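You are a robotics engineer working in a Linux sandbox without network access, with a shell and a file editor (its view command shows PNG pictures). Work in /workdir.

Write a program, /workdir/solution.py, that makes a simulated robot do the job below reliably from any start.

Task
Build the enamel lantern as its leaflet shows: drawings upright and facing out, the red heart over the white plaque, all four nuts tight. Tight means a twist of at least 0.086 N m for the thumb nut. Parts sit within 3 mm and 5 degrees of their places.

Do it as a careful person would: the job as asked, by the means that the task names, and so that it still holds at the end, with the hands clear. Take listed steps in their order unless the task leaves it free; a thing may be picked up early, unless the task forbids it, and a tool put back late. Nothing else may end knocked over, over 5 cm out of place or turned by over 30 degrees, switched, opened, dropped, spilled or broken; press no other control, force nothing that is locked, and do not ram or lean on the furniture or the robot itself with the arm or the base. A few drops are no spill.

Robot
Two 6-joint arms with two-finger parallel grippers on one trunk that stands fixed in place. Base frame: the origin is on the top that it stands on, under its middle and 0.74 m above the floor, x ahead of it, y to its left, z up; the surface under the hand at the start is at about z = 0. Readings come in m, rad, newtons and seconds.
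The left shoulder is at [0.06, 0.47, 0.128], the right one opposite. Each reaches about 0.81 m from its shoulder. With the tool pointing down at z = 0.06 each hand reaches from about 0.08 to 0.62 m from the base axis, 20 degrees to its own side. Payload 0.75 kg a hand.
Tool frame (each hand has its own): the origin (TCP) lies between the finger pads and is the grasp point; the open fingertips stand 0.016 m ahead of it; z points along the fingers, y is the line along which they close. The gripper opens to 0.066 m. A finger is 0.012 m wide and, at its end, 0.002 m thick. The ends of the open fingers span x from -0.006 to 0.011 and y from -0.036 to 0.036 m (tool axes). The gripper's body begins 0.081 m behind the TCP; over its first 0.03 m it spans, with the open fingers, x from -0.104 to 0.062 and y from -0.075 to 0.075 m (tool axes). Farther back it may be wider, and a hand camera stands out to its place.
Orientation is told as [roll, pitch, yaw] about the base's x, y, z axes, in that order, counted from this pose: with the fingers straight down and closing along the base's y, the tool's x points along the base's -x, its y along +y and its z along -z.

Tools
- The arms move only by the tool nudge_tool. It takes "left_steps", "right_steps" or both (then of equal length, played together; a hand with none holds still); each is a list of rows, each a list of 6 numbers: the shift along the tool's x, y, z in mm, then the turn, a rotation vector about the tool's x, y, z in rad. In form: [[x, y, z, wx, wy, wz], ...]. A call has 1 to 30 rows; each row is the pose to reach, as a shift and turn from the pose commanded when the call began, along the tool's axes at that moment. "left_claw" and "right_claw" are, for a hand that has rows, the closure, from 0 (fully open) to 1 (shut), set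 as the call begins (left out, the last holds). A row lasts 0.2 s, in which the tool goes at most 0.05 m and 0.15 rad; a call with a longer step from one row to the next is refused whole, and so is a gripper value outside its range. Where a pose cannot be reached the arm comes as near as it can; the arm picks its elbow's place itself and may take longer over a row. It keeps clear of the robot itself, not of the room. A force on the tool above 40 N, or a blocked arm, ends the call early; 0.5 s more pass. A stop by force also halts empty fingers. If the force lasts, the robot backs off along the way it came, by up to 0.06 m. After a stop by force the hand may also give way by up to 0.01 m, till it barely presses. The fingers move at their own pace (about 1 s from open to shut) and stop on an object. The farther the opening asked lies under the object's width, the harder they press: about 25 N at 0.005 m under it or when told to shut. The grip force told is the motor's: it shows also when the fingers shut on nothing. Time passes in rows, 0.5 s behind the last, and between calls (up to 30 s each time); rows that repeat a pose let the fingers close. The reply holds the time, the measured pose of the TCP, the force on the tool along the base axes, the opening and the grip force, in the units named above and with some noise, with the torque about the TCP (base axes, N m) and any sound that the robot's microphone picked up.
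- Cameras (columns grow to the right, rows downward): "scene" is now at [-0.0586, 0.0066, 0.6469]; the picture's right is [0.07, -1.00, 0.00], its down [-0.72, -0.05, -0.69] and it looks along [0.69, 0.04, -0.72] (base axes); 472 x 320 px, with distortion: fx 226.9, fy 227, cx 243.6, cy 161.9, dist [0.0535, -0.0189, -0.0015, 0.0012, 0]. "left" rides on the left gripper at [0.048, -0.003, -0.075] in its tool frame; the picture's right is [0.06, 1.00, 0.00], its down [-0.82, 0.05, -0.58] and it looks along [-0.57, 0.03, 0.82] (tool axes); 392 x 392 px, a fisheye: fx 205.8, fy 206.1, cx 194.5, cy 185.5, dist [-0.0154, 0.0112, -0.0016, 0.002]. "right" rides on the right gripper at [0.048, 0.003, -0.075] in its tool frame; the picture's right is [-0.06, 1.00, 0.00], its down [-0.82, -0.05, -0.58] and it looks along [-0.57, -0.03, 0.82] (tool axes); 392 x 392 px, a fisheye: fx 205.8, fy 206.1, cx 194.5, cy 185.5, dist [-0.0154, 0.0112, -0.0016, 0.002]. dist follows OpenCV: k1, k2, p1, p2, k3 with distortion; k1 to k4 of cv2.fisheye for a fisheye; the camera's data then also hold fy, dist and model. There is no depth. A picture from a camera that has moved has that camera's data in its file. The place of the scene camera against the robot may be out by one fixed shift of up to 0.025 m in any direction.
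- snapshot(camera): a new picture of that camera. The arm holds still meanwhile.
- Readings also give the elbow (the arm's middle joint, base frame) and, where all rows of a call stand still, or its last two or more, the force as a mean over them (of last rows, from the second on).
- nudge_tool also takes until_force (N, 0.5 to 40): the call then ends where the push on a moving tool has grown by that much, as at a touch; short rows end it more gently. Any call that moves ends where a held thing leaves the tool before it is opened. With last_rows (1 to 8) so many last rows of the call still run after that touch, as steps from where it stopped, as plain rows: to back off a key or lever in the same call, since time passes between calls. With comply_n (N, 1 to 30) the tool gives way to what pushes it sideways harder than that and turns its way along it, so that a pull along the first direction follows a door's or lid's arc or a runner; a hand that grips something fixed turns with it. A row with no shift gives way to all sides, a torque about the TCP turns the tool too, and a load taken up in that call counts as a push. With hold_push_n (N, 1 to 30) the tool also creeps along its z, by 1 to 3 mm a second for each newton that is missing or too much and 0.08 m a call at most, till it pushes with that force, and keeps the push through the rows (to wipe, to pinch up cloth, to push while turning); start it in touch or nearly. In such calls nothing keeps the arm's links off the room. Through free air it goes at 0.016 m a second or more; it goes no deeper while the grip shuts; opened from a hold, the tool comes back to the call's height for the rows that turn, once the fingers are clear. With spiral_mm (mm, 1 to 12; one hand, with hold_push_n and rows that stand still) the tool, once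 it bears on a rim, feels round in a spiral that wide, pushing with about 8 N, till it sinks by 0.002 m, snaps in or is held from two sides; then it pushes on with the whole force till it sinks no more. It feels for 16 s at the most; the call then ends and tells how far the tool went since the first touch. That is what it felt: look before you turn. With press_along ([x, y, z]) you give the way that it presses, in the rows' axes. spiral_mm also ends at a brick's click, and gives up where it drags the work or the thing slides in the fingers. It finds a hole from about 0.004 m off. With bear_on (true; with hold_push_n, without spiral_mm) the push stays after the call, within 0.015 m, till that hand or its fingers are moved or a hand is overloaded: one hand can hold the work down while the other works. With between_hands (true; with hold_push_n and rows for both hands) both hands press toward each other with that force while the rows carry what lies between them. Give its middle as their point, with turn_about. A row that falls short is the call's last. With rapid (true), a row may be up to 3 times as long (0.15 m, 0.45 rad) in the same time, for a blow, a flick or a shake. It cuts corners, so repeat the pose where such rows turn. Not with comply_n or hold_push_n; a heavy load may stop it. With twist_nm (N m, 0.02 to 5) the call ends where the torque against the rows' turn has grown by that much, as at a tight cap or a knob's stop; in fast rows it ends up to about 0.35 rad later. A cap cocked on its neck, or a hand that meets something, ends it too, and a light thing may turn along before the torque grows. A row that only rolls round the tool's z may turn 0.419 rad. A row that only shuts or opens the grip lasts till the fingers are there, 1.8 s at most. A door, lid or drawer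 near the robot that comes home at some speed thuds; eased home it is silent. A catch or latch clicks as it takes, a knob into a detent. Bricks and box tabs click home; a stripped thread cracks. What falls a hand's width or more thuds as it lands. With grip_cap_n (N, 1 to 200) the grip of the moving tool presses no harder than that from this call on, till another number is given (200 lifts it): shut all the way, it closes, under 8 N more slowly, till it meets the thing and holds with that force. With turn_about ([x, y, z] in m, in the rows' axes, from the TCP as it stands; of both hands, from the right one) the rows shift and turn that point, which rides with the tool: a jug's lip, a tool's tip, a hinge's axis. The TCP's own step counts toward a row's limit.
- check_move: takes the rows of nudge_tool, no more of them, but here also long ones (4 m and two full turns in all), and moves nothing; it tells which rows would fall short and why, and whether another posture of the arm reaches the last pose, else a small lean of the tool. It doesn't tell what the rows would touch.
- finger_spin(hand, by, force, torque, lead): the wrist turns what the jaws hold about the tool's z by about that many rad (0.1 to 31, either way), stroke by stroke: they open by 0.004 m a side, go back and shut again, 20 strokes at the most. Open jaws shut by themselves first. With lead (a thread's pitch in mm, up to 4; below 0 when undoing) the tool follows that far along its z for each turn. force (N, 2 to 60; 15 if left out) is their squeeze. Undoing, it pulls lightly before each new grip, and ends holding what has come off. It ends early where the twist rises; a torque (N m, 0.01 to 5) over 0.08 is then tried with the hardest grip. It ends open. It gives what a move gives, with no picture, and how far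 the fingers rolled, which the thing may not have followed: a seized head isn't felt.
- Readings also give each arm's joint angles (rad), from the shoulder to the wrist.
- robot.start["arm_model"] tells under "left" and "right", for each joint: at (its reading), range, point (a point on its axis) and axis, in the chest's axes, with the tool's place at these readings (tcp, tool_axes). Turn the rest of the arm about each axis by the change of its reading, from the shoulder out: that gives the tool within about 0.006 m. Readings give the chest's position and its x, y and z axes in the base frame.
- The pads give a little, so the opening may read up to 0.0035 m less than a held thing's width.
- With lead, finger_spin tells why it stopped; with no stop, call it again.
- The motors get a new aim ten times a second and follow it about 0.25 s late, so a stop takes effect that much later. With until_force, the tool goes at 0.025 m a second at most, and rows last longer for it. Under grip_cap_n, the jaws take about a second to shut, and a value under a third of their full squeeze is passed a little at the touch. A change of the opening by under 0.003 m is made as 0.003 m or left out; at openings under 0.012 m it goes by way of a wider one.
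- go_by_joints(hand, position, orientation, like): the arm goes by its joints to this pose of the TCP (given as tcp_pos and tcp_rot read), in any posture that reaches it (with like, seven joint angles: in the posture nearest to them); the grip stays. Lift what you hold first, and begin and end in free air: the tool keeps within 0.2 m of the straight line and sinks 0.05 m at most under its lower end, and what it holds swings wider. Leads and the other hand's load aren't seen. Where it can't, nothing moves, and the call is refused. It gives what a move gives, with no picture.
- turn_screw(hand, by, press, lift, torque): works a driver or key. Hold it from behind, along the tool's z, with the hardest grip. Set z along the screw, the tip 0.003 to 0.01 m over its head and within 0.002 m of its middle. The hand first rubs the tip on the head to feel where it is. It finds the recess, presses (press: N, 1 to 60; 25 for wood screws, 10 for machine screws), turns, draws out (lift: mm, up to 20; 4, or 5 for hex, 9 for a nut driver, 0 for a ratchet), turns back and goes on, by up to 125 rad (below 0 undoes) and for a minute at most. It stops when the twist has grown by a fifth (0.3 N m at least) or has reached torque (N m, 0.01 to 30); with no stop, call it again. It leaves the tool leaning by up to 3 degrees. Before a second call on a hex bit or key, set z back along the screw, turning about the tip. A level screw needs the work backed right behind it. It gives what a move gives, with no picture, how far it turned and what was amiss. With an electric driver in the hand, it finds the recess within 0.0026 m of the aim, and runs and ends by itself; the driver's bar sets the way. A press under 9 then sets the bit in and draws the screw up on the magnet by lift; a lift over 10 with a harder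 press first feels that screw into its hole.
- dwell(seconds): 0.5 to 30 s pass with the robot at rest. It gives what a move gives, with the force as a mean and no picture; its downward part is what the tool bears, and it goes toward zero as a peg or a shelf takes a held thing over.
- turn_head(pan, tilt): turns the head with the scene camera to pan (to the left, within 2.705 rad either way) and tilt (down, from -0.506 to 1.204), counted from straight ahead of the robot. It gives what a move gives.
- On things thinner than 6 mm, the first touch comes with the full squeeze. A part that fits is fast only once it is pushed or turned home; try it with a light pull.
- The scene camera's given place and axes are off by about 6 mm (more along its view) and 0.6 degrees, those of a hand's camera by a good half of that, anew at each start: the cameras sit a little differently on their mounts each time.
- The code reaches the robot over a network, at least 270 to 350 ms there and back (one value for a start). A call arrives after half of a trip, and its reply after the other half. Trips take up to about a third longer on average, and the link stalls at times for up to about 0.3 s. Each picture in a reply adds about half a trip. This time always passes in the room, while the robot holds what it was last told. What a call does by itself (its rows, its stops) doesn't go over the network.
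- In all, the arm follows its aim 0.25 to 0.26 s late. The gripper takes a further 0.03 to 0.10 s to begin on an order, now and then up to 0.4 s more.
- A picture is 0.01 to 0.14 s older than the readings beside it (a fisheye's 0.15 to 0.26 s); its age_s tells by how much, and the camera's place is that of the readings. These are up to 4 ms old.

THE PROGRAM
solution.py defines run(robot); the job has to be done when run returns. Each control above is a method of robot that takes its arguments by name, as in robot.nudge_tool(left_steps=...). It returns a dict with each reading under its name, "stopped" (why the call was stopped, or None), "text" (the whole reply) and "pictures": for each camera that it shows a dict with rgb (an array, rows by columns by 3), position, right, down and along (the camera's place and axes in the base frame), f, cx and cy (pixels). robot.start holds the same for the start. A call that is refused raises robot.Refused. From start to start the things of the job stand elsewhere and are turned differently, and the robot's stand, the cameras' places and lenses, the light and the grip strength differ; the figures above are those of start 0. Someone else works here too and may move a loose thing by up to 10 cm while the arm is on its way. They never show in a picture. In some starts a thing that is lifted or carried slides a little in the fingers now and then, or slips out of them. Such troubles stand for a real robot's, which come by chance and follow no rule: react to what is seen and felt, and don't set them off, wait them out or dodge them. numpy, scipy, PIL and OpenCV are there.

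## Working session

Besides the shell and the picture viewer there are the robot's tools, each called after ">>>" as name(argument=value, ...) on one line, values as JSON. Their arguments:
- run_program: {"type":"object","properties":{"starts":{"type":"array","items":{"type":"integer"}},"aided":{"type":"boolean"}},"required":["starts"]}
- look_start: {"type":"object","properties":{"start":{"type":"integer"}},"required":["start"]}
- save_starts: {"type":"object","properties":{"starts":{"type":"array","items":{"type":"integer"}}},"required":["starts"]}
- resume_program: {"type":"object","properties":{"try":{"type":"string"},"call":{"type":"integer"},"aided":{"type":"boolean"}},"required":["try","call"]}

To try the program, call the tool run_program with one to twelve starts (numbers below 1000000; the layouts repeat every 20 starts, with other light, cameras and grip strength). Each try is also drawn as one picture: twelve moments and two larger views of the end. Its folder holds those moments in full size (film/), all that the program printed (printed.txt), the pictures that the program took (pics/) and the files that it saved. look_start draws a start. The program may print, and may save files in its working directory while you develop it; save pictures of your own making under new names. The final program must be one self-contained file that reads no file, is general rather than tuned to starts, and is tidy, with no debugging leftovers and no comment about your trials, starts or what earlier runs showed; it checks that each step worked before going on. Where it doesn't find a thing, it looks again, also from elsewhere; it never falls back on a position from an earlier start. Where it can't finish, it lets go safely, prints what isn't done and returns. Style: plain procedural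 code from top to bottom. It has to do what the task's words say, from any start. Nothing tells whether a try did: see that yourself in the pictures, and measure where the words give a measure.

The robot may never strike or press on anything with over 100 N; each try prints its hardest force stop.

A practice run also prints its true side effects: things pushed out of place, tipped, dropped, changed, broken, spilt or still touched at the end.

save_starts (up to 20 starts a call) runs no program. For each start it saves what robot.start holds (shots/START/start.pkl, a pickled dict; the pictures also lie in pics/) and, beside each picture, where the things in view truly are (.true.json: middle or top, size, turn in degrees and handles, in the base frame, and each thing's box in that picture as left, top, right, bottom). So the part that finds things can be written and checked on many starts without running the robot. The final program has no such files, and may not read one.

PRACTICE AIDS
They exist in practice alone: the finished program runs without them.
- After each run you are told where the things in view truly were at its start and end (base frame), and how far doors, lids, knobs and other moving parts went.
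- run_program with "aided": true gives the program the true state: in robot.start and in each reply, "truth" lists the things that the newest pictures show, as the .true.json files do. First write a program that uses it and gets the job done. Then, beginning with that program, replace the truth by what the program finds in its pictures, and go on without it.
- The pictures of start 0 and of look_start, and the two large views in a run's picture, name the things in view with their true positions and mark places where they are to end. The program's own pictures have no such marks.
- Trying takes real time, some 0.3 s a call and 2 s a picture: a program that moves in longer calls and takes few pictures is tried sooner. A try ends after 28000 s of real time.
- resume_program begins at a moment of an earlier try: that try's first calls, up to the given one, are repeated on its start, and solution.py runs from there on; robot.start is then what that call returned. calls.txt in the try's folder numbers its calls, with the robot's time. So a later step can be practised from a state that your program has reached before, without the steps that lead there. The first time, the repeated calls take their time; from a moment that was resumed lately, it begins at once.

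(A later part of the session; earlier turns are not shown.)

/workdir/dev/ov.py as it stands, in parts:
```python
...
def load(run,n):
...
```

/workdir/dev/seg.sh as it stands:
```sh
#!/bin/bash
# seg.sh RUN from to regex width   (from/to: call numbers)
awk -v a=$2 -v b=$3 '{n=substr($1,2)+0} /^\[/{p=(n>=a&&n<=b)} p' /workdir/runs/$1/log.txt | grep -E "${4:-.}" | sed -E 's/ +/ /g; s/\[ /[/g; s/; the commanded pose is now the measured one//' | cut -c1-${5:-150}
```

View /workdir/tmp/a.png

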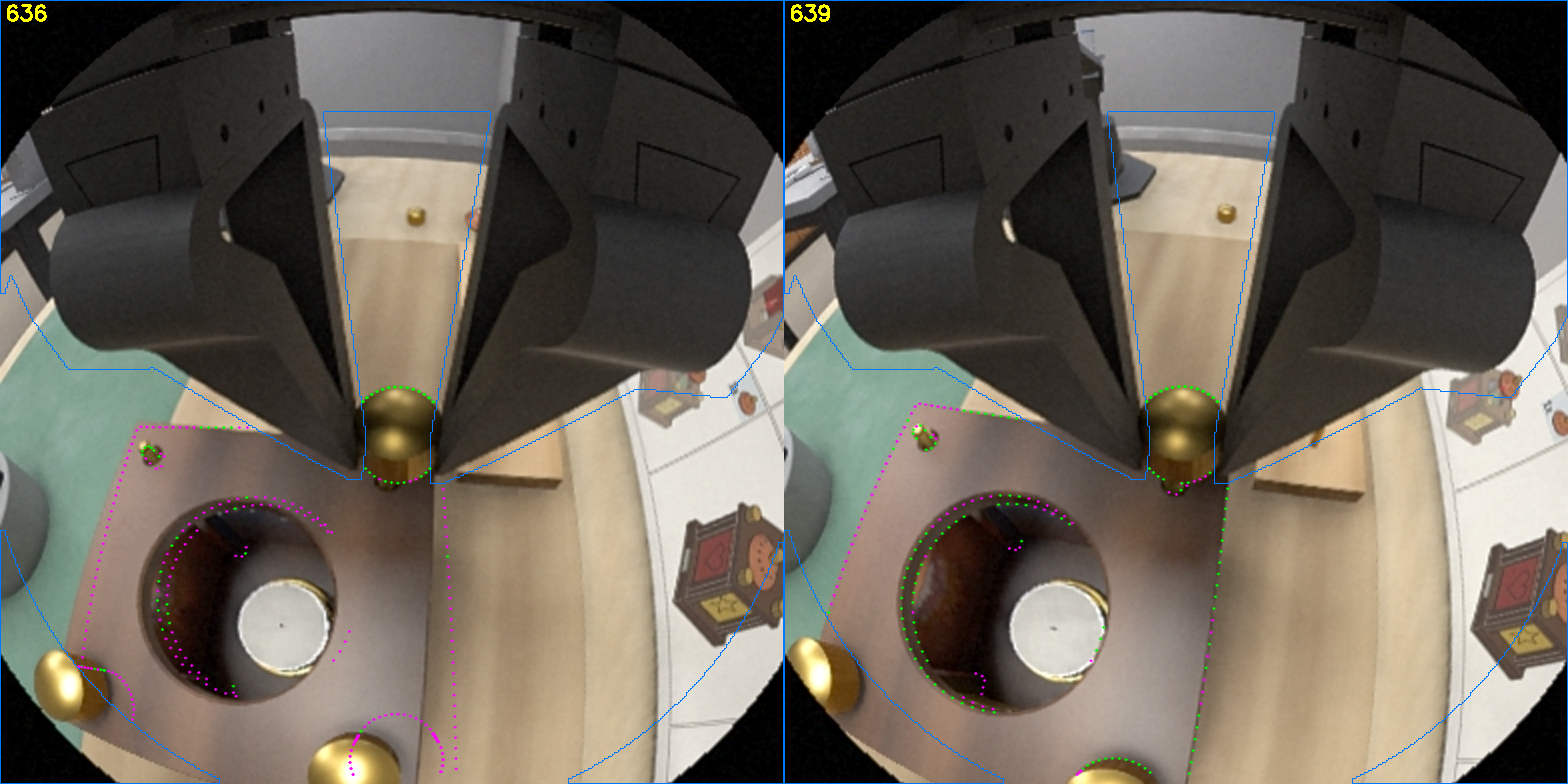

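```bash
cd /workdir/dev; for r in 1 18; do echo == $r; bash seg.sh 033_start$r 0 2000 "stroke|CHECKPOINT (nut|dome)|FAIL|\] true" 175 | awk '/CHECKPOINT nut/{p=1} p' | sed -E 's/the torque against the turn grew/TW/' | awk '/\] true/{t=$0; next} /CHECKPOINT/{print t} {print}' ; done | cut -c1-190 | head -120
```

```text
== 1

[563 1268s] CHECKPOINT nut11
[615 1401s] stroke 0 5.384472205876055 None [0.04, 0.08, 0.08]
[623 1421s] stroke 1 10.755075894587778 None [0.08, 0.01, 0.07]
[629 1436s] stroke 2 16.12986788281075 None [-0.04, 0.1, 0.06]
[635 1452s] stroke 3 21.5156100709057 None [0.02, -0.07, 0.12]
[641 1468s] stroke 4 26.898500576052943 None [0.01, 0.15, 0.09]
[647 1484s] stroke 5 32.274739021843146 None [0.06, -0.12, 0.09]
[657 1509s] stroke 6 37.6463220181961 None [-0.06, -0.02, 0.15]
[663 1521s] stroke 7 38.243945365491165 stopped in row 3 (right hand): the torque grew by the amount asked [0.0, -0.01, -0.17]
[675 1545s] stroke 8 38.314798077520464 stopped in row 4 (right hand): the torque grew by the amount asked [0.12, -0.03, -0.1]
[673 1541s] true base[-3. 1.7 -1. ]([0.291, -0.029, 0.057], [0.006, 0.109], -95.0, 0) nut3[-3.6 1.7 2.1]([0.329, -0.073, 0.11], [0.102, 0.118], -168.0, 0)
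[678 1551s] CHECKPOINT nut12
[736 1695s] stroke 0 5.377514772202748 None [0.01, 0.15, 0.06]
[744 1716s] stroke 1 10.76167215032432 None [0.0, 0.06, 0.03]
[750 1732s] stroke 2 16.141365398675262 None [-0.03, -0.06, 0.13]
[758 1751s] stroke 3 21.531077144232853 None [0.02, 0.13, 0.06]
[764 1768s] stroke 4 26.91987578649809 None [-0.09, 0.15, 0.1]
[770 1784s] stroke 5 32.30422083966053 None [-0.01, 0.18, 0.05]
[778 1805s] stroke 6 37.67468094694257 None [0.03, -0.02, 0.11]
[784 1816s] stroke 7 38.13483160115672 stopped in row 3 (right hand): the torque grew by the amount asked [0.01, 0.01, -0.13]
[791 1833s] stroke 8 38.41173252437703 stopped in row 11 (right hand): the torque grew by the amount asked [0.1, -0.05, -0.1]
[789 1823s] true base[-3. 1.4 -1. ]([0.289, -0.031, 0.057], [0.006, 0.109], -94.0, 0) nut2[-3.1 1.2 1.1]([0.245, -0.069, 0.11], [0.102, 0.118], -154.0, 0)
[794 1839s] CHECKPOINT nut13
[823 1907s] stroke 0 5.388729635751623 None [0.15, 0.04, 0.08]
[831 1927s] stroke 1 10.769938848490876 None [0.06, 0.0, 0.07]
[839 1946s] stroke 2 16.145518589413363 None [0.01, -0.03, 0.08]
[845 1962s] stroke 3 21.53489597334051 None [0.02, 0.04, 0.09]
[851 1978s] stroke 4 26.918586803582794 None [0.12, -0.02, 0.09]
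[859 1997s] stroke 5 32.30306029678796 None [0.13, -0.01, 0.05]
[867 2018s] stroke 6 37.68598961868434 None [-0.04, -0.05, 0.11]
[873 2030s] stroke 7 37.997018385115716 stopped in row 3 (left hand): the torque grew by the amount asked [-0.04, -0.05, -0.1]
[889 2068s] stroke 8 38.48329184177599 None [0.08, 0.07, 0.2]
[899 2087s] stroke 9 38.65463333416153 stopped in row 2 (left hand): the torque grew by the amount asked [0.05, -0.06, -0.23]
[913 2118s] stroke 10 38.85352355234908 stopped in row 8 (left hand): the torque grew by the amount asked [0.01, -0.11, -0.03]
[911 2110s] true base[-2.8 0.9 -1. ]([0.289, -0.027, 0.057], [0.006, 0.109], -92.0, 0) nut1[-2.9 2.1 1.3]([0.331, 0.012, 0.11], [0.102, 0.118], -141.0, 0)
[916 2124s] CHECKPOINT nut14
[959 2208s] stroke 0 5.391010410444297 None [0.11, 0.02, 0.06]
[967 2226s] stroke 1 10.766455331281662 None [0.09, 0.1, 0.06]
[973 2242s] stroke 2 16.137128243690213 None [0.03, 0.05, 0.05]
[979 2258s] stroke 3 21.533147896355782 None [0.04, 0.02, 0.03]
[985 2273s] stroke 4 26.903963815670807 None [0.01, 0.0, 0.05]
[991 2287s] stroke 5 32.28745621323253 None [0.01, 0.11, 0.06]
[997 2304s] stroke 6 37.675817295908 None [0.08, -0.05, 0.07]
[1003 2316s] stroke 7 38.2834556337584 stopped in row 3 (left hand): the torque grew by the amount asked [0.05, 0.06, -0.17]
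[1010 2328s] stroke 8 38.34407250260505 stopped in row 3 (left hand): the torque grew by the amount asked [0.03, 0.07, -0.1]
[1008 2322s] true base[-3.2 0.4 -1.1]([0.291, -0.026, 0.057], [0.006, 0.109], -92.0, 0) nut4[-4.6 0.3 3.3]([0.252, 0.016, 0.11], [0.102, 0.118], 10.0, 0)
[1013 2333s] CHECKPOINT dome15
== 18

[446 1044s] CHECKPOINT nut11
[485 1151s] stroke 0 5.3914408803982425 None [-0.14, 0.03, 0.05]
[495 1175s] stroke 1 10.767688611066298 None [0.09, -0.03, 0.05]
[501 1192s] stroke 2 16.164496819133774 None [-0.15, -0.05, 0.09]
[507 1208s] stroke 3 21.53764974415966 None [0.1, 0.04, 0.06]
[515 1230s] stroke 4 26.929511931988042 None [-0.17, -0.01, 0.06]
[521 1245s] stroke 5 32.32113803388542 None [-0.16, -0.06, 0.06]
[529 1267s] stroke 6 37.708557932317746 None [0.11, 0.1, 0.08]
[535 1280s] stroke 7 38.15338719937193 stopped in row 3 (left hand): the torque grew by the amount asked [0.04, 0.02, -0.23]
[547 1306s] stroke 8 38.19523460066849 stopped in row 3 (left hand): the torque grew by the amount asked [-0.06, 0.0, -0.12]
[545 1301s] true base[1.4 1.6 -1. ]([0.236, 0.014, 0.057], [0.006, 0.109], -90.0, 0) nut4[2.3 1.5 1.3]([0.276, -0.027, 0.11], [0.102, 0.118], 42.0, 0)
[550 1312s] CHECKPOINT nut12
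[585 1394s] stroke 0 5.381289006590138 None [0.25, 0.07, 0.04]
[593 1413s] stroke 1 10.763544201936313 None [-0.16, 0.04, 0.05]
[603 1437s] stroke 2 16.151342054663488 None [0.18, 0.07, 0.04]
[609 1452s] stroke 3 21.540571243230758 None [0.08, 0.0, 0.06]
[617 1472s] stroke 4 26.927537610083263 None [0.05, 0.06, 0.05]
[623 1489s] stroke 5 32.31201277036042 None [-0.07, 0.09, 0.03]
[629 1505s] stroke 6 37.69229661762805 None [0.02, 0.07, 0.09]
[635 1517s] stroke 7 38.1669686084148 stopped in row 3 (left hand): the torque grew by the amount asked [0.03, 0.01, -0.14]
[642 1533s] stroke 8 38.60600061845841 stopped in row 16 (left hand): the torque grew by the amount asked [-0.12, -0.08, -0.1]
[640 1524s] true base[1.8 0.2 -1. ]([0.234, 0.014, 0.057], [0.006, 0.109], -91.0, 0) nut3[2.3 -0.1 1.8]([0.192, -0.026, 0.11], [0.102, 0.118], 9.0, 0)
[645 1539s] CHECKPOINT nut13
[672 1606s] stroke 0 5.3822271238419646 None [0.0, -0.02, 0.05]
[680 1626s] stroke 1 10.75982480004543 None [0.08, 0.09, 0.07]
[686 1643s] stroke 2 16.148180908239183 None [-0.14, 0.03, 0.07]
[692 1658s] stroke 3 21.53812319057478 None [-0.12, 0.0, 0.05]
[698 1674s] stroke 4 26.932236475139568 None [-0.07, -0.05, 0.06]
[706 1694s] stroke 5 32.32415419663996 None [0.06, -0.06, 0.06]
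[714 1716s] stroke 6 37.70990099946866 None [-0.03, -0.06, 0.1]
[720 1728s] stroke 7 38.15474982532555 stopped in row 3 (left hand): the torque grew by the amount asked [-0.04, 0.09, -0.17]
[732 1755s] stroke 8 38.366925523162564 stopped in row 8 (left hand): the torque grew by the amount asked [0.08, 0.08, -0.11]
[730 1748s] true base[1.6 1.1 -1. ]([0.236, 0.015, 0.057], [0.006, 0.109], -90.0, 0) nut1[1.6 1.4 1.9]([0.277, 0.056, 0.11], [0.102, 0.118], -117.0, 0)
[735 1761s] CHECKPOINT nut14
[774 1847s] stroke 0 5.373391253431319 None [-0.03, 0.07, 0.06]
[782 1868s] stroke 1 10.757496937347263 None [0.07, 0.08, 0.1]
[788 1884s] stroke 2 16.136511246320545 None [-0.05, 0.08, 0.07]
[794 1900s] stroke 3 21.52688387609799 None [-0.06, -0.09, 0.07]
[800 1916s] stroke 4 26.923588292328294 None [-0.1, -0.05, 0.07]
[806 1932s] stroke 5 32.30041548348365 None [-0.01, 0.04, 0.07]
[812 1949s] stroke 6 37.678504375903046 None [-0.09, 0.04, 0.07]
[818 1961s] stroke 7 38.78353160914813 stopped in row 4 (left hand): the torque grew by the amount asked [0.09, 0.03, -0.12]
[833 1994s] stroke 8 39.127459480673494 stopped in row 13 (left hand): the torque grew by the amount asked [0.07, 0.03, -0.06]
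[831 1986s] true base[0.1 1.8 -1. ]([0.236, 0.018, 0.057], [0.006, 0.109], -92.0, 0) nut2[-81.3 5.4 1.3]([0.278, 0.057, 0.11], [0.102, 0.118], -118.0, 0)
[836 2000s] CHECKPOINT dome15
```

```bash
cd /workdir/runs/033_start1; ls; tail -c 1500 printed.txt; grep -n . calls.txt | tail -3
```

```text
calls.txt
ck_blue8.pkl
ck_cup0.pkl
ck_dome15.pkl
ck_end.pkl
ck_frame10.pkl
ck_green9.pkl
ck_light1.pkl
ck_nut11.pkl
ck_nut12.pkl
ck_nut13.pkl
ck_nut14.pkl
ck_post2.pkl
ck_post3.pkl
ck_post4.pkl
ck_post5.pkl
ck_red7.pkl
ck_yellow6.pkl
film
film.png
log.txt
ov
pics
printed.txt
solution.py
the red is not where it was
the red is not where it was
the red is not where it was
the frame is no longer in the right hand
The lantern is built.
1058:1058 2439.6 s nudge_tool
1059:1059 2441.4 s nudge_tool
1060:1060 2443.2 s nudge_tool
```

```bash
cd /workdir/dev; for r in 5 10 0; do echo == $r; bash seg.sh 033_start$r 0 2000 "stroke|CHECKPOINT (nut|dome)|FAIL|seen|dipped|!!|plan" 230 | awk '/CHECKPOINT nut13/{p=1} p' | sed -E 's/stopped in row/STOP/; s/the torque grew by the amount asked/TW/; s/\[0\.[0-9]+, 0\.[0-9]+\], //g; s/([0-9]\.[0-9]{2})[0-9]{5,}/\1/g' | head -32 ; done | cut -c1-200
```

```text
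== 5
[618 1497s] CHECKPOINT nut13
[618 1497s] plan nut 3 left [209.9 215.9 24.4 0. 0. -1047.2]
[683 1624s] dipped -0.73
[685 1624s] seen NOT IN -0.56 [-1.7 -0.9 6.4 19.4 4.8 -39.5] base[-2.4 0.3 -1.4]([0.24, 0.004, 0.057], -88.0, 0) nut3[-5.4 1.5 1. ]([0.279, 0.046, 0.115], -135.0, 0)
[707 1663s] dipped -0.87
[709 1663s] seen NOT IN -0.36 [-2.2 2.9 6.6 2.2 1.2 11.1] base[-3.8 -1.8 -1.4]([0.24, 0.007, 0.057], -86.0, 0) nut3[-5.3 1.4 1.2]([0.278, 0.05, 0.115], -132.0, 0)
[716 1673s] FAIL the nut would not enter its seat
[809 1952s] FAIL nowhere to be seen: base
[828 2006s] !! nudge_tool STOP 6 (left hand): the held thing left the tool []
[828 2006s] FAIL the nut is no longer in the left hand
[834 2016s] FAIL no hand can take the nut to its seat
[839 2043s] FAIL no hand can take the nut to its seat
[844 2070s] FAIL no hand can take the nut to its seat
[849 2098s] FAIL no hand can take the nut to its seat
== 10
[704 1632s] CHECKPOINT nut13
[704 1632s] plan nut 4 left [256.4 215.4 24.4 0. 0. -1047.2]
[751 1729s] dipped 0.57
[753 1729s] seen NOT IN 0.78 [1.2 -1. 7.8 23.5 0.2 3.2] base[-0.8 -0.5 -1. ]([0.225, -0.046, 0.057], -91.0, 0) nut4[-0.8 -0.2 1.8]([0.268, -0.007, 0.117], -22.0, 1)
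[766 1746s] FAIL the nut would not enter its seat
[808 1865s] !! nudge_tool STOP 15 (left hand): the held thing left the tool []
[808 1865s] FAIL the nut is no longer in the left hand
[905 2139s] FAIL nowhere to be seen: base
[1002 2414s] FAIL nowhere to be seen: base
[1099 2687s] FAIL nowhere to be seen: base
[1196 2961s] FAIL nowhere to be seen: base
[1294 3236s] FAIL nowhere to be seen: base
== 0
[717 1714s] CHECKPOINT nut13
[717 1714s] plan nut 2 left [263.4 251.6 24.4 0. 0. -785.4]
[742 1770s] dipped -1.68
[744 1770s] seen -1.67 [-0.4 1.8 5.3 10. 3. 13.1] base[-1.8 5.4 -0.8]([0.291, -0.012, 0.057], -95.0, 0) nut2[-2.3 7. 0.5]([0.335, 0.026, 0.115], -128.0, 0)
[746 1783s] stroke 0 5.38 None [0.13, -0.12, 0.07]
[754 1804s] stroke 1 10.77 None [-0.03, 0.05, 0.06]
[764 1828s] stroke 2 16.13 None [0.07, -0.03, 0.06]
[772 1847s] stroke 3 21.52 None [0.02, 0.01, 0.06]
[780 1867s] stroke 4 26.90 None [0.01, -0.06, 0.09]
[788 1888s] stroke 5 32.28 None [-0.12, -0.04, 0.07]
[797 1908s] FAIL the nut is not on its rod
[804 1924s] plan nut 4 left [408.2 50.1 24.3 0. 0. 785.4]
[807 1933s] FAIL the nut is not where it was
[813 1947s] plan nut 2 left [439.9 387.7 24.3 0. 0. -261.8]
[863 2053s] dipped 7.77
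[865 2053s] seen NOT IN 8.37 [1. -0.9 15.4 -0.2 -1.9 1.6] base[-3.1 5.6 -0.8]([0.295, -0.003, 0.057], -92.0, 0) nut2[-2.3 4.9 14.6]([0.337, 0.037, 0.111], -119.0, 0)
[976 2244s] !! nudge_tool STOP 10 (left hand): the force on the tool passed its limit at 40 N (the readings are from after the stop) []
[979 2249s] !! nudge_tool STOP 13 (left hand): the force on the tool passed its limit at 41 N (the readings are from after the stop) []
[982 2253s] !! nudge_tool STOP 10 (left hand): the force on the tool passed its limit at 41 N (the readings are from after the stop) []
[985 2257s] !! nudge_tool STOP 9 (left hand): the force on the tool passed its limit at 42 N (the readings are from after the stop) []
[1001 2282s] !! nudge_tool STOP 8 (left hand): the force on the tool passed its limit at 40 N (the readings are from after the stop) []
[1004 2286s] !! nudge_tool STOP 10 (left hand): the force on the tool passed its limit at 40 N (the readings are from after the stop) []
[1007 2291s] !! nudge_tool STOP 10 (left hand): the force on the tool passed its limit at 41 N (the readings are from after the stop) []
[1010 2296s] !! nudge_tool STOP 11 (left hand): the force on the tool passed its limit at 41 N (the readings are from after the stop) []
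[1013 2300s] !! nudge_tool STOP 8 (left hand): the force on the tool passed its limit at 40 N (the readings are from after the stop) []
[1016 2304s] !! nudge_tool STOP 10 (left hand): the force on the tool passed its limit at 40 N (the readings are from after the stop) []
[1019 2308s] !! nudge_tool STOP 10 (left hand): the force on the tool passed its limit at 41 N (the readings are from after the stop) []
[1022 2312s] !! nudge_tool STOP 7 (left hand): the force on the tool passed its limit at 40 N (the readings are from after the stop) []
[1025 2316s] !! nudge_tool STOP 8 (left hand): the force on the tool passed its limit at 40 N (the readings are from after the stop) []
[1025 2316s] dipped 10.16
[1027 2316s] seen NOT IN 10.11 [0.8 -1.8 17.1 -5.9 -18. -1.7] base[-2.6 5. -0.8]([0.298, 0.016, 0.057], -77.0, 0) nut2[-2.5 3.6 16.3]([0.329, 0.065, 0.111], -104.0, 0)
[1028 2319s] FAIL the nut would not enter its seat
```

```bash
cd /workdir/dev; bash seg.sh 033_start5 703 735 "." 170 | sed -E 's/([0-9]\.[0-9]{2})[0-9]{5,}/\1/g'; echo; bash seg.sh 033_start10 748 800 "." 150 | sed -E 's/([0-9]\.[0-9]{2})[0-9]{5,}/\1/g' | head -60
```

```text
[703 1653s] line_up nut 3 [0.7 -1.6 0.9 -5.9 -3.9 -3.4] sd [0.3 0.4 0.7 33.8 13.7 14.8]
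[703 1653s] pic left base=0.43 frame=0.59 nut1=0.69 nut3=0.79
[704 1658s] settle l 11 at [272. 49.8 132. ] miss [-0.7 -0. 1.3] dq [2. -4.7 3.3 -1.9 -2.6 3.8] F [-0.1 -1. -0.8] op 18.5
[705 1658s] pic right base=0.73 frame=0.65 nut1=0.49 nut2=0.61 nut3=0.67
[706 1658s] line_up nut 3 [0.7 -0.2 -1.2 11.7 4.4 -2.5] sd [0.3 0.6 0.7 40.6 15. 15.8]
[706 1658s] pic left base=0.46 frame=0.54 nut1=0.65 nut2=0.65 nut3=0.80
[707 1663s] dip l 6 at [272.8 49.1 126.3] miss [0.7 -0.5 4.6] dq [-1.3 -8.1 -2.4 0.8 -0.6 -1.2] F [-1.5 1. 0.2] op 18.5
[707 1663s] dipped -0.87
[708 1663s] pic right base=0.78 frame=0.65 nut1=0.49 nut2=0.64
[709 1663s] seen NOT IN -0.36 [-2.2 2.9 6.6 2.2 1.2 11.1] base[-3.8 -1.8 -1.4]([0.24, 0.007, 0.057], [0.006, 0.109], -86.0, 0) nut3[-5.3 1.4 1.2]([0.278, 0.0
[709 1663s] pic left base=0.58 frame=0.51 nut1=0.36 nut3=0.72
[710 1666s] glide l 3 at [272.6 49.3 139.3] miss [-0.3 0.2 -3.4] dq [1.3 8.5 -2.2 -2.4 4.4 -3.3] F [0.5 -1.1 -5.2] op 18.5
[711 1666s] pic right base=0.35 frame=0.12 nut1=0.09 nut2=0.15 nut3=0.74
[712 1666s] pic left base=0.40 frame=0.14 nut1=0.07 nut2=0.23 nut3=0.72
[713 1670s] glide l 1 at [271.7 49.2 141.8] miss [-0.9 -0.1 -0.9] dq [2.3 1.1 1.2 -1.1 0.5 0.8] F [-1.7 2.7 -7. ] op 18.5
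[714 1670s] pic right base=0.28 frame=0.09 nut1=0.07 nut2=0.09 nut3=0.76
[715 1670s] pic left base=0.40 frame=0.15 nut1=0.02 nut2=0.18 nut3=0.69
[716 1673s] glide l 1 at [271.4 48.9 143.6] miss [-0.2 -0.3 1.4] dq [1. 1.4 -6.9 -0.8 7.2 -1.5] F [-1.9 5.3 -5.9] op 18.5
[716 1673s] FAIL the nut would not enter its seat
[719 1682s] travel r 19 at [312.9 -473.3 259. ] miss [2.6 -3.5 -1. ] dq [-22.2 5.9 -2.4 11. -8.3 -15.2] F [1.3 0.1 -2.3] op 65.5
[720 1683s] glide l 1 at [273.1 47.8 149.3] miss [1.3 -0.9 1. ] dq [0. 1.9 -6.4 -3.8 0.4 -3.9] F [0.5 0.2 -5.3] op 18.5
[722 1692s] travel l 31 at [304.5 473.3 252.2] miss [-5.8 3.3 -8. ] dq [-30.1 -5.9 31.2 22.2 -3. -26.7] F [5.1 -0.8 -6.2] op 18.5
[723 1692s] pic scene base=0.27 frame=0.02 nut1=0.06 nut2=0.01 dome=0.74 nut4=0.79
[725 1700s] travel l 21 at [199.6 120.8 196.2] miss [-0.4 0.8 -3.7] dq [2.2 2.1 10.3 -4.1 -5.9 5.9] F [-0.5 0.7 -9.6] op 18.5
[726 1700s] pic left base=0.19
[727 1706s] travel l 20 at [307.3 472.8 255.3] miss [-3. 2.9 -5. ] dq [-31.8 -3.9 19.3 26.5 -5.2 -35.1] F [5.4 -1.2 -5.4] op 18.5
[729 1713s] travel r 21 at [202. -118.9 198.7] miss [2. 1.3 -1.1] dq [3.5 0.3 2.3 -13.8 -12.1 13.9] F [0.4 -0.5 -0.1] op 65.5
[730 1713s] pic right base=0.13
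[731 1719s] travel r 20 at [313. -472.8 259.7] miss [2.6 -2.8 -0.7] dq [-28.6 10.1 -7.6 22.6 -1.5 -26.7] F [4.1 0.5 2.3] op 65.5
[732 1724s] travel l 15 at [350. 153.3 198.5] miss [-0. 3.4 -1.6] dq [-9.6 -4.9 13.7 10.1 -1.7 -6.7] F [-2.9 3.1 -8.1] op 18.5
[733 1724s] pic left base=0.27
[734 1728s] travel l 15 at [309.4 473.4 259.1] miss [-0.8 3.4 -1. ] dq [-23. 1. 2.1 12.6 2.3 -21.8] F [6.2 -1.3 -6.2] op 18.5
[735 1733s] travel r 15 at [349.7 -150.7 197.9] miss [-0.3 -0.8 -2.3] dq [-3.7 3. 3.6 6.8 1.4 -7.4] F [-3.6 -4.5 -1.9] op 65.5

[748 1725s] settle l 11 at [266.6 -5.5 132.5] miss [0.2 -0.3 1.7] dq [-0.4 -1.5 -2.8 0.9 1.3 -0.1] F [0. 1. -1.8] op 18.7
[749 1725s] pic right base=0.82 frame=0.58 nut1=0.47 nut3=0.66 nut4=0.58
[750 1725s] line_up nut 4 [-0.3 0.2 -1.5 -16.6 1.4 -0.4] sd [0.5 0.7 0.5 40.1 13.5 14.5]
[750 1725s] pic left base=0.45 frame=0.31 nut1=0.21 nut4=0.75
[751 1729s] dip l 6 at [267.2 -6.6 128.1] miss [0.6 -1. 5.9] dq [-0.5 -10.5 -1.1 0.6 -4.5 -1.7] F [-1.8 3.5 1.4] op 18.7
[751 1729s] dipped 0.57
[752 1729s] pic right base=0.84 frame=0.58 nut1=0.46 nut3=0.72 nut4=0.51
[753 1729s] seen NOT IN 0.78 [1.2 -1. 7.8 23.5 0.2 3.2] base[-0.8 -0.5 -1. ]([0.225, -0.046, 0.057], [0.006, 0.109], -91.0, 0) nut4[-0.8
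[753 1729s] pic left base=0.36 frame=0.45 nut1=0.81 nut4=0.73
[754 1732s] glide l 3 at [264.5 -7.9 142.6] miss [-2.8 -1.3 -3.6] dq [5.4 8.2 -2.2 1.4 2.5 -1.9] F [0.8 0.2 -5. ] op 18.7
[755 1732s] pic right base=0.40 frame=0.16 nut1=0.15 nut3=0.13 nut4=0.53
[756 1732s] pic left base=0.29 frame=0.15 nut1=0.13 nut3=0.11 nut4=0.75
[757 1736s] glide l 1 at [263.8 -7.8 144.1] miss [-0.7 0.1 -2.2] dq [1.9 1.6 4.6 -1.9 -2.6 1.7] F [-1.9 4.9 -5.9] op 18.7
[758 1736s] pic right base=0.37 frame=0.13 nut1=0.18 nut3=0.13 nut4=0.49
[759 1736s] pic left base=0.21 frame=0.16 nut1=0.12 nut3=0.08 nut4=0.79
[760 1739s] glide l 1 at [264.9 -7.4 143.3] miss [1.1 0.4 0.1] dq [-0.9 0.7 -1.6 -3.5 1.4 -0.6] F [-1.3 5.7 -5.6] op 18.7
[761 1739s] pic right base=0.39 frame=0.14 nut1=0.13 nut3=0.13 nut4=0.46
[762 1739s] pic left base=0.25 frame=0.16 nut1=0.06 nut3=0.13 nut4=0.76
[763 1742s] glide l 1 at [263.1 -7.6 147.4] miss [-1.8 -0.3 0.3] dq [3.2 1.1 -3.1 0.5 5.5 -1.1] F [-0.1 1.1 -5.4] op 18.7
[764 1742s] pic right base=0.34 frame=0.15 nut1=0.12 nut3=0.13 nut4=0.44
[765 1742s] pic left base=0.26 frame=0.12 nut1=0.11 nut3=0.08 nut4=0.71
[766 1746s] glide l 1 at [264.3 -9.2 150.2] miss [1.2 -1.6 2.1] dq [-1.4 2.2 -10.7 1.3 1.3 0.7] F [0.4 -0.2 -4.8] op 18.7
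[766 1746s] FAIL the nut would not enter its seat
[769 1754s] travel r 16 at [311.8 -473.3 257.4] miss [1.5 -3.3 -2.4] dq [-17.3 -2.6 10. 5.2 -18.5 -6.4] F [0.3 1.5 -3. ] op 66.0
[770 1756s] glide l 1 at [263.5 -7.4 150. ] miss [-1.2 0.9 -4.4] dq [0.8 4.8 6.1 1.7 1.2 0.2] F [-3.2 6.1 -8.8] op 18.7
[772 1764s] travel l 31 at [305.8 466.9 255.8] miss [-4.1 -3.1 -4.2] dq [-4.3 -17. 27.9 21.1 -14.8 -4.6] F [5.6 -1. -6. ] op 18.7
[773 1764s] pic scene base=0.27 frame=0.05 nut1=0.08 nut3=0.11 dome=0.76 nut2=0.88
[775 1772s] travel l 21 at [199.4 118.9 196.1] miss [-0.6 -1.1 -3.9] dq [2.9 1.6 10.3 -0.8 -15. 1.3] F [0.7 -1.5 -8.8] op 18.7
[776 1772s] pic left base=0.14
[778 1779s] travel l 21 at [302.8 468.4 260. ] miss [-7.1 -1.6 -0.1] dq [-9.7 -28.2 23. 20.2 -2.6 -11. ] F [5.2 -0.6 -6. ] op 18.7
[780 1786s] travel r 21 at [199.7 -120.5 201.3] miss [-0.2 -0.4 1.4] dq [7.3 -12.7 10.8 -14. -14. 15.4] F [-1. -1. -1.7] op 66.0
[781 1786s] pic right base=0.11
[783 1793s] travel r 21 at [314.7 -472.2 258.7] miss [4.6 -2.1 -1.6] dq [-23.6 15.7 -8.8 19.4 -6.2 -16.2] F [4.3 0.7 4.2] op 66.0
[784 1797s] travel l 16 at [350. 151.9 202.2] miss [0. 1.9 2.2] dq [-6.2 -4.3 -0.4 7. 6.1 -4. ] F [-3.5 4.7 -10.3] op 18.7
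[785 1797s] pic left base=0.18
[786 1802s] travel l 15 at [306.1 468.1 257.4] miss [-3.8 -1.9 -2.7] dq [-9.4 -15. 21. 21.4 -8.9 -14.7] F [5.3 -1.6 -5.6] op 18.7
[787 1807s] travel r 16 at [352.9 -148.4 200.1] miss [2.8 1.6 0.1] dq [-3.9 12.9 -21. 3.4 7.8 -5. ] F [2.1 1.7 1.6] op 66.0
[788 1807s] pic right base=0.13
[789 1812s] travel r 15 at [311.8 -470.9 256.1] miss [1.7 -0.9 -4.1] dq [-15.7 2.8 10.7 15.5 -16.7 -12.2] F [3.8 1.4 2.7] op 66.0
[790 1815s] travel l 11 at [298.4 325.8 201.2] miss [-1.6 -4.2 1.1] dq [6.5 -7.8 2.1 12.9 -10. 4.7] F [2. -2.2 -6.4] op 18.7
[791 1815s] pic left base=0.19
[792 1819s] travel l 11 at [306.9 468.9 261.1] miss [-3. -1.1 1. ] dq [-6.9 -10.4 4.9 14.3 3.8 -7.7] F [6.3 0.2 -7.9] op 18.7
[793 1823s] travel r 11 at [301.9 -330.7 198.1] miss [1.8 -0.7 -2. ] dq [-10.1 1.9 3.6 6.3 -10.4 -6.1] F [1.7 1.2 2. ] op 66.0
[794 1823s] pic right base=0.04
[795 1827s] travel r 11 at [308.4 -469. 258.6] miss [-1.6 0.9 -1.6] dq [-9.9 -1.4 5.9 17.4 1.4 -9. ] F [2.6 -0.4 1.1] op 66.0
[797 1834s] travel l 21 at [151.9 252.1 195.7] miss [1.9 2.2 -4.3] dq [-1.4 5.4 10.5 -11.3 -4.7 4.5] F [-0.1 1.3 -10.4] op 18.7
[798 1834s] pic left base=0.10
[799 1840s] travel l 20 at [304.9 467.3 262.8] miss [-5. -2.7 2.7] dq [-5.4 -13.8 1.9 20.5 14. -12.7] F [0.5 -1.5 -11.5] op 18.7
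```

```bash
cd /workdir/dev; cat > nutdips.py <<'EOF'
import sys,re,glob
import numpy as np
for run in sorted(sum([glob.glob('/workdir/runs/'+p) for p in sys.argv[1:]],[])):
    try: L=open(run+'/log.txt').read().split('\n')
    except: continue
    for i,l in enumerate(L):
        if '] seen' in l and ' nut' in l:
            m=re.search(r'seen (NOT IN )?(\S+) \[(.*?)\] base\[(.*?)\]\(\[(.*?)\], \[(.*?)\], (\S+), (\S+)\) nut\d\[(.*?)\]\(\[(.*?)\], \[(.*?)\], (\S+), (\S+)\)',l)
            if not m: continue
            b=np.array(eval(m[5]));n=np.array(eval(m[10]));yaw=np.radians(float(m[7])); c,s=np.cos(yaw),np.sin(yaw)
            r=np.array([[c,s],[-s,c]])@(n-b)[:2]*1000
            dip=[x for x in L[max(0,i-6):i] if 'dipped' in x]; d=[x for x in L[max(0,i-7):i] if '] dip ' in x]
            nxt=[x for x in L[i+1:i+8] if 'pic' in x and 'frame' in x]
            F=re.search(r'F \[(.*?)\]',d[-1])[1] if d else ''
            miss=re.search(r'miss \[(.*?)\]',d[-1])[1] if d else ''
            print(run.split('/')[-1][:3]+'_'+run.split('start')[1], l.split()[0][1:], 'NOT' if m[1] else 'in ', 'dip %5.1f seen %5.1f'%(float(dip[-1].split()[-1]) if dip else 0,float(m[2])), 'off',' '.join(m[3].split()[:2]),'| true z',n[2],'tilt',m[13],'lat',(np.abs(r)-41).round(1),'| miss',' '.join(miss.split()),'Fz',F.split()[-1] if F else '', ('| next '+re.search(r'frame=\S+',nxt[1])[0]) if m[1] and len(nxt)>1 else '')
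EOF
python nutdips.py '033_*' '032_*' '031_*' '030_*' | cut -c1-140
```

```text
033_0 531 in  dip  -1.0 seen  -1.0 off 1.1 -0. | true z 0.115 tilt 0 lat [-0.4 -0.6] | miss 0.3 0. 4.2 Fz 3.4 
033_0 635 in  dip  -0.3 seen  -1.0 off -0.3 0.4 | true z 0.115 tilt 0 lat [-0.   0.2] | miss 0.3 -0.5 5.1 Fz 5. 
033_0 744 in  dip  -1.7 seen  -1.7 off -0.4 1.8 | true z 0.115 tilt 0 lat [ 0.7 -0.5] | miss 1. -0.1 3.7 Fz -1.3 
033_0 865 NOT dip   7.8 seen   8.4 off 1. -0.9 | true z 0.111 tilt 0 lat [ 0.4 -0.4] | miss 0.3 -0.7 13.2 Fz 23.2 | next frame=0.59
033_0 1027 NOT dip  10.2 seen  10.1 off 0.8 -1.8 | true z 0.111 tilt 0 lat [-0.2  0.2] | miss 0.1 -0.3 15.6 Fz 1.5 
033_1 612 in  dip  -1.2 seen  -1.4 off -0.4 -0.1 | true z 0.115 tilt 0 lat [ 0.3 -0.3] | miss -0.2 0.1 4.1 Fz 2.7 
033_1 733 in  dip  -1.1 seen  -1.4 off -1.4 -0.1 | true z 0.115 tilt 0 lat [ 0.7 -0.5] | miss 0. 0.7 4.2 Fz 1.3 
033_1 821 in  dip  -1.8 seen  -1.1 off -0.4 1.2 | true z 0.115 tilt 0 lat [-0.3 -0.4] | miss 0.4 -0.6 3.5 Fz -1.9 
033_1 945 NOT dip   0.7 seen   0.8 off 1.1 -0.9 | true z 0.11 tilt 0 lat [0.5 0.6] | miss 1. -1.1 6. Fz 3.4 | next frame=0.66
033_1 957 in  dip  -0.9 seen  -0.9 off -0.6 0.6 | true z 0.11 tilt 0 lat [-0.3  0.3] | miss -0.2 0.3 4.4 Fz -0.7 
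033_10 481 NOT dip  -0.9 seen  -0.5 off -0.1 -0.1 | true z 0.115 tilt 0 lat [0. 0.] | miss 0.4 0.8 4.4 Fz 1.8 | next frame=0.37
033_10 499 in  dip  -1.8 seen  -1.0 off -0.4 0.2 | true z 0.115 tilt 0 lat [ 0.3 -0.3] | miss 1.6 0.5 3.6 Fz 2.5 
033_10 624 NOT dip  -0.2 seen  -0.4 off 0.4 1.5 | true z 0.117 tilt 3 lat [-3.3 -1.7] | miss 0.6 1.3 5.1 Fz 1.7 | next frame=0.69
033_10 636 in  dip  -1.8 seen  -1.2 off -0.4 -0.3 | true z 0.115 tilt 0 lat [-0.3 -0.7] | miss -0.3 0.8 3.6 Fz 2.4 
033_10 753 NOT dip   0.6 seen   0.8 off 1.2 -1. | true z 0.117 tilt 1 lat [-1.3  1.3] | miss 0.6 -1. 5.9 Fz 1.4 | next frame=0.16
033_12 518 in  dip  -1.6 seen  -1.0 off -0.9 -0.4 | true z 0.115 tilt 0 lat [0. 0.] | miss 0.4 0.2 3.6 Fz -0.7 
033_12 645 in  dip  -1.1 seen  -0.9 off -0.7 0.2 | true z 0.115 tilt 0 lat [0. 0.] | miss 0.5 1. 4.1 Fz 1.3 
033_12 775 in  dip  -1.6 seen  -1.2 off 0.3 0.4 | true z 0.115 tilt 0 lat [0. 1.] | miss 0.7 -0.3 3.9 Fz 4.1 
033_12 879 NOT dip   0.2 seen  -0.4 off 0. -0.7 | true z 0.11 tilt 0 lat [-0.3  0.3] | miss -0.1 -0.9 5.6 Fz 1. | next frame=0.50
033_12 900 NOT dip   0.2 seen  -0.1 off -0.1 -0.7 | true z 0.11 tilt 0 lat [-0.5  0.6] | miss -0.1 -1. 5.6 Fz 1.5 | next frame=0.47
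033_12 918 NOT dip   0.1 seen  -0.3 off 0. -0.5 | true z 0.11 tilt 0 lat [-0.   0.2] | miss -0.4 -1. 5.5 Fz 3.9 | next frame=0.47
033_12 939 NOT dip   0.1 seen  -0.3 off -0.2 -0.6 | true z 0.11 tilt 0 lat [ 0.5 -0.1] | miss -0.5 -0.3 5.5 Fz 2.7 | next frame=0.42
033_12 954 in  dip   0.4 seen  -0.9 off -0. -0. | true z 0.11 tilt 0 lat [0.6 0.9] | miss -0.4 -1. 5.8 Fz 1.2 
033_14 729 in  dip  -0.8 seen  -0.9 off 0.4 1.1 | true z 0.117 tilt 2 lat [-2.  3.] | miss 0.4 1. 4.5 Fz 1.8 
033_14 857 in  dip  -1.4 seen  -2.6 off -1.7 -1. | true z 0.115 tilt 0 lat [ 0.2 -0. ] | miss -0.3 0. 3.8 Fz 0.9 
033_14 961 in  dip  -1.1 seen  -0.9 off 0.4 0.6 | true z 0.115 tilt 0 lat [ 0.3 -1. ] | miss 0.8 -0. 4.2 Fz 6.4 
033_14 1069 NOT dip   0.8 seen   0.9 off 0.1 -1.2 | true z 0.11 tilt 0 lat [ 0.1 -0.1] | miss 0.7 -1. 6.2 Fz -1.4 | next frame=0.63
033_14 1087 in  dip  -1.0 seen  -0.9 off 0.1 0.8 | true z 0.11 tilt 0 lat [-0.4 -0.3] | miss 0.8 -0.4 4.3 Fz 1. 
033_16 574 NOT dip  -0.5 seen  -0.6 off -0.3 0.8 | true z 0.115 tilt 0 lat [ 0. -1.] | miss 0.5 0.4 4.7 Fz -0.8 | next frame=0.47
033_16 592 in  dip  -0.9 seen  -0.8 off -0.3 0.3 | true z 0.115 tilt 0 lat [-0.7  0.7] | miss 0.3 0.4 4.3 Fz -3.4 
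033_16 704 NOT dip   3.3 seen   2.2 off -0.5 1.8 | true z 0.117 tilt 1 lat [-2.8  0.1] | miss 0. -0.7 8.7 Fz 5. | next frame=0.26
033_16 722 NOT dip   1.7 seen   1.0 off -0.4 -1.6 | true z 0.115 tilt 0 lat [ 0.2 -0.1] | miss -0.2 -0.9 7.1 Fz 3.1 | next frame=0.27
033_16 737 NOT dip   0.6 seen   1.6 off -0.4 -2. | true z 0.115 tilt 0 lat [-0.   0.2] | miss 0.2 -0.6 6. Fz 7.3 | next frame=0.28
033_16 758 NOT dip  -0.6 seen  -0.3 off -0.4 0.2 | true z 0.116 tilt 7 lat [0.8 0.5] | miss 0.4 -0.6 4.7 Fz -1.3 | next frame=0.28
033_16 779 NOT dip   0.4 seen   0.4 off -0.6 -1.1 | true z 0.115 tilt 0 lat [ 0.7 -0.5] | miss 0.3 -0.9 5.7 Fz 1.7 | next frame=0.85
033_16 802 NOT dip   0.4 seen   1.5 off -0.6 -1.5 | true z 0.115 tilt 0 lat [0.8 0.5] | miss -0.1 -0.5 5.7 Fz -0.4 | next frame=0.31
033_16 838 NOT dip  -3.0 seen   3.1 off -1. -1.7 | true z 0.117 tilt 3 lat [0.8 0.5] | miss -0.3 0.5 2.4 Fz -0.6 | next frame=0.26
033_16 853 NOT dip   0.4 seen   1.5 off -0.8 -1.4 | true z 0.115 tilt 0 lat [-0.2  0.6] | miss -0.4 -0.9 5.7 Fz 5.6 | next frame=0.27
033_16 880 in  dip  -1.9 seen  -1.4 off 0. -0.4 | true z 0.117 tilt 1 lat [ 2.5 -0.3] | miss 0.2 -0.9 3.5 Fz 4.1 
033_16 929 in  dip   1.1 seen  -1.2 off -0.4 0.8 | true z 0.115 tilt 0 lat [-0.5 -0. ] | miss -0.4 -0.2 6.5 Fz -2.7 
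033_16 1042 in  dip  -0.9 seen  -1.1 off -0.3 1. | true z 0.049 tilt 180 lat [-39.7 -39.2] | miss 0.9 -0.7 4.5 Fz 1.1 
033_18 482 in  dip  -1.7 seen  -1.3 off 0.2 0.5 | true z 0.115 tilt 0 lat [-0.3  0.3] | miss 2. -0.5 3.6 Fz -2.1 
033_18 582 in  dip  -1.0 seen  -0.7 off 0.1 0.2 | true z 0.115 tilt 0 lat [-0.3  0.3] | miss 0.5 -0.5 4.3 Fz 3. 
033_18 669 in  dip  -2.0 seen  -1.9 off 0.3 1.6 | true z 0.115 tilt 0 lat [ 0.4 -0.4] | miss 1.6 -0.4 3.2 Fz -0.1 
033_18 771 in  dip  -0.8 seen  -0.6 off -0. -0.3 | true z 0.11 tilt 0 lat [0. 0.] | miss -0.3 -0.2 4.4 Fz 1.9 
033_2 429 in  dip  -0.6 seen  -0.6 off -0.5 0.2 | true z 0.115 tilt 0 lat [ 0. -0.] | miss -0. 0.5 4.6 Fz 2.4 
033_2 557 in  dip  -0.6 seen  -1.4 off -0.1 0.6 | true z 0.115 tilt 0 lat [-0.1  0.1] | miss -0.7 -0.6 4.7 Fz 6.3 
033_2 665 in  dip  -0.9 seen  -1.4 off -0.1 1.3 | true z 0.115 tilt 0 lat [-0.5  0.5] | miss 0.9 -0.4 4.3 Fz 2.4 
033_2 795 NOT dip   8.5 seen   8.8 off 0.2 -0.1 | true z 0.11 tilt 0 lat [0.3 0.3] | miss 0.3 -0.4 13.8 Fz 20.5 | next frame=0.49
033_2 813 NOT dip   0.4 seen   4.1 off -0.1 -0.5 | true z 0.11 tilt 0 lat [-0.7  0.4] | miss 0.1 -3.1 5.8 Fz 12.3 | next frame=0.47
033_5 435 in  dip  -2.2 seen  -1.3 off -0.3 0.9 | true z 0.115 tilt 0 lat [ 0.4 -0.4] | miss 1.1 -0.8 3.2 Fz 1.1 
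033_5 549 in  dip  -2.0 seen  -1.9 off 0.1 0.9 | true z 0.115 tilt 0 lat [-0.  -0.8] | miss 0.1 -0.1 3.4 Fz -2.1 
033_5 685 NOT dip  -0.7 seen  -0.6 off -1.7 -0.9 | true z 0.115 tilt 0 lat [-0.4 -0.6] | miss 0.5 -0.4 4.7 Fz 1.8 | next frame=0.65
033_5 709 NOT dip  -0.9 seen  -0.4 off -2.2 2.9 | true z 0.115 tilt 0 lat [-0.8 -0.1] | miss 0.7 -0.5 4.6 Fz 0.2 | next frame=0.12
033_6 546 NOT dip  -1.1 seen   0.7 off -1.3 -0. | true z 0.116 tilt 4 lat [-0.4 -0.3] | miss 0.6 -0.3 4.1 Fz -0.4 | next frame=0.44
033_6 567 in  dip  -0.4 seen  -0.7 off -0.1 0.4 | true z 0.115 tilt 0 lat [-0.1  0.5] | miss -0.2 -0.1 4.8 Fz 1.1 
033_6 675 in  dip  -2.1 seen  -1.8 off -1. -0.4 | true z 0.115 tilt 0 lat [ 0.9 -0.1] | miss -0.3 -0.2 3.2 Fz -2.1 
033_6 797 NOT dip  -1.0 seen  -0.3 off 0.1 -0.1 | true z 0.115 tilt 0 lat [-0.2  0.5] | miss 0.5 0.7 4.2 Fz 6.4 | next frame=0.40
033_6 815 NOT dip  -0.5 seen  -0.2 off -0.4 0.2 | true z 0.115 tilt 0 lat [-0.2  0.5] | miss 0.1 -0.1 4.7 Fz 7.1 | next frame=0.38
033_6 830 NOT dip   1.5 seen   2.2 off 0.1 0.1 | true z 0.117 tilt 4 lat [-0.2  0.5] | miss 0.4 0.6 6.7 Fz -3.9 | next frame=0.37
033_6 866 NOT dip   0.9 seen   1.1 off 1.6 1.7 | true z 0.117 tilt 1 lat [2.2 2.2] | miss 0.8 1.1 6. Fz 4.1 | next frame=0.40
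033_6 893 in  dip  -0.1 seen  -0.8 off 0.2 -0.3 | true z 0.115 tilt 0 lat [ 0.6 -0.2] | miss 0.7 0.5 5.1 Fz -5.3 
033_6 1008 NOT dip  -0.5 seen  -0.4 off -0.1 -0.7 | true z 0.11 tilt 0 lat [-0.2  0.5] | miss 0.1 -0.8 4.6 Fz -1. | next frame=0.60
033_6 1023 in  dip  -0.9 seen  -0.9 off 0.2 0.5 | true z 0.11 tilt 0 lat [-0.4  0. ] | miss 0.3 -0.5 4.3 Fz -1.3 
033_9 489 in  dip  -0.6 seen  -1.0 off 0.1 0.1 | true z 0.115 tilt 0 lat [-0.7  0.7] | miss 0.8 -0.7 4.5 Fz 7.8 
033_9 597 in  dip  -0.8 seen  -1.3 off 0.4 0.5 | true z 0.115 tilt 0 lat [-0.5  0.6] | miss 0.7 -0.8 4.4 Fz -0.8 
033_9 697 in  dip  -1.4 seen  -1.2 off -0. 0.6 | true z 0.115 tilt 0 lat [-0.2  0.5] | miss 0.4 -0.6 3.8 Fz 1.7 
033_9 806 NOT dip   2.1 seen   7.6 off -0. -1.8 | true z 0.127 tilt 4 lat [-4.3  0.3] | miss 0.9 -1.9 7.1 Fz 9. | next frame=0.42
033_9 842 NOT dip  10.4 seen  10.0 off 0.4 0.3 | true z 0.127 tilt 0 lat [-1.4  0.2] | miss 0.7 -0.8 15.4 Fz 27.3 | next frame=0.46
033_9 878 NOT dip   9.0 seen  10.7 off 0.1 -2.3 | true z 0.127 tilt 0 lat [-2.4  0.9] | miss 0.2 -0.6 14. Fz 3.8 | next frame=0.51
033_9 914 NOT dip   8.4 seen   9.7 off 0.2 -0.9 | true z 0.127 tilt 0 lat [-2.4  0.4] | miss 0.5 -0.8 13.6 Fz 28.8 
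```

```bash
cd /workdir/dev; cat t_re.py; cat dbg.py; grep -n "measure(\|follow_up(" src/*.py | cut -c1-170; bash seg.sh 033_start14 725 830 "stroke|FAIL" 120; python - <<'EOF'
import pickle
d=pickle.load(open('/workdir/runs/033_start1/ck_end.pkl','rb')); print(d['A']['left']['range'])
EOF
```

```text
"""re-measure a saved picture: t_re.py run call:name ..."""
import sys; sys.path.insert(0,'/workdir/dev')
from ov import *
from ovc import crop
ims=[]
for item in sys.argv[2:]:
    *run,n,name=item.split(':'); name=name.replace('_',' '); pic,d=load(run[0] if run else sys.argv[1],int(n)); held=str(L.FRAMES[name]['parent']).endswith('grip'); M=L.where(name)
    if d['cam']=='scene': L.find(pic,name); s=L.measure(pic,name,0)
    else: s=L.follow_up(pic,name,L.FRAMES[name]['parent'],L.CREEP,L.SLIP) if held else L.follow_up(pic,name,name,L.STILL,L.MOVED)
    print(item,'%.2f'%s,L.where(name)[:3,3]*1000,L.difference(L.where(name),M)*1000); ims.append(crop(pic,[name],300))
mont(ims,'/workdir/tmp/a.png',cols=min(5,len(ims)),f=1,flip=False)
import numpy as np, cv2
import lantern as L
from vis0 import draw
def overlay(pic,names,f=3,crop=False):
    im=cv2.resize((255*(pic['rgb']/255.)**0.8).astype(np.uint8),None,fx=f,fy=f,interpolation=cv2.INTER_CUBIC)
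    cs,_=cv2.findContours(cv2.resize(pic['blind'].astype(np.uint8),None,fx=f,fy=f,interpolation=cv2.INTER_NEAREST),cv2.RETR_LIST,cv2.CHAIN_APPROX_NONE); cv2.drawContours(im,cs,-1,(0,120,255),1)
    U=[]
    for n in names:
        if n not in L.ARMS and not L.FRAMES.get(n,{}).get('solids'): continue
        e=L.finger_edges(pic,n) if n in L.ARMS else L.part_edges(pic,n)
        if not len(e['uv']): continue
        o,s=L.edge_peaks(pic['image'],e,2); ok=(s/(1+(o/.5)**2)).max(1)>.3*e['weight']
        draw(pic,e['uv'][ok],f,(0,255,0),im); draw(pic,e['uv'][~ok],f,(255,0,255),im); U.append(e['uv'])
    if crop and U:
        U=np.vstack(U)*f; a=np.maximum(U.min(0)-20*f,0).astype(int); b=(U.max(0)+20*f).astype(int); im=im[a[1]:b[1],a[0]:b[0]]
    return im
src/d_seeing.py:124:def measure(pic, name, least=CLEAR):
src/d_seeing.py:197:        score = measure(pic, name, 0)
src/d_seeing.py:204:        measure(pic, name, least)
src/d_seeing.py:208:def follow_up(pic, name, loose, little, much):
src/d_seeing.py:212:    best, after = measure(pic, name, FAINT), remember()
src/d_seeing.py:217:            score = measure(pic, name)
src/f_survey.py:48:        measure(prepare(hand, STATE["robot"].start["pictures"][hand]), hand)
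src/f_survey.py:53:            measure(picture(hand), hand)
src/f_survey.py:62:                measure(pic, name, 0.55)
src/g_handling.py:56:    if follow_up(picture(hand), name, name, STILL, TIPPED if name == "dome" else MOVED) < FAINT:
src/g_handling.py:102:        measure(pic, name)
src/g_handling.py:105:    return follow_up(pic, name, hand + " grip", CREEP, np.array(SLIDE if name in NUTS else SLIP) * (0.1 if in_recess else 1))
src/g_handling.py:192:    return max([follow_up(pic, "base", "base", STILL, MOVED)] + [measure(pic, name, 0.55) for name in tops])
src/g_handling.py:252:    follow_up(pic, "base", "base", STILL, MOVED)
src/g_handling.py:253:    score = follow_up(pic, name, name, np.zeros(6), [1, 1, 0, 0, 0, 0] if name == "cup" else [1, 1, 3, 30, 30, 30])
src/g_handling.py:259:    measure(pic, name)
src/g_handling.py:294:        score = measure(pic, name)
[732 1733s] stroke 0 5.394034416895669 None [-0.02, 0.14, 0.05]
[740 1754s] stroke 1 10.769270315921457 None [0.06, -0.07, 0.11]
[750 1780s] stroke 2 14.743877595595531 stopped in row 11 (right hand): the torque grew by the amount asked [-0.05, 0.0,
[757 1796s] stroke 3 15.234848963207417 None [-0.05, 0.15, 0.07]
[765 1814s] stroke 4 20.61738504880268 None [0.15, 0.06, 0.08]
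[771 1831s] stroke 5 26.02060193486112 None [-0.01, 0.16, 0.09]
[777 1847s] stroke 6 31.403727644361396 None [0.13, 0.14, 0.05]
[787 1874s] stroke 7 36.7965266470094 None [-0.02, 0.06, 0.1]
[793 1889s] stroke 8 40.578690486234855 stopped in row 12 (right hand): the torque grew by the amount asked [0.12, 0.03,
[805 1914s] stroke 9 40.59028452010429 stopped in row 3 (right hand): the torque grew by the amount asked [-0.11, -0.01,
[[-3.05433  3.05433]
 [-1.81514  1.22173]
 [ 0.03491  3.10669]
 [-3.05433  3.05433]
 [-1.8326   2.19911]
 [-3.05433  3.05433]]
```

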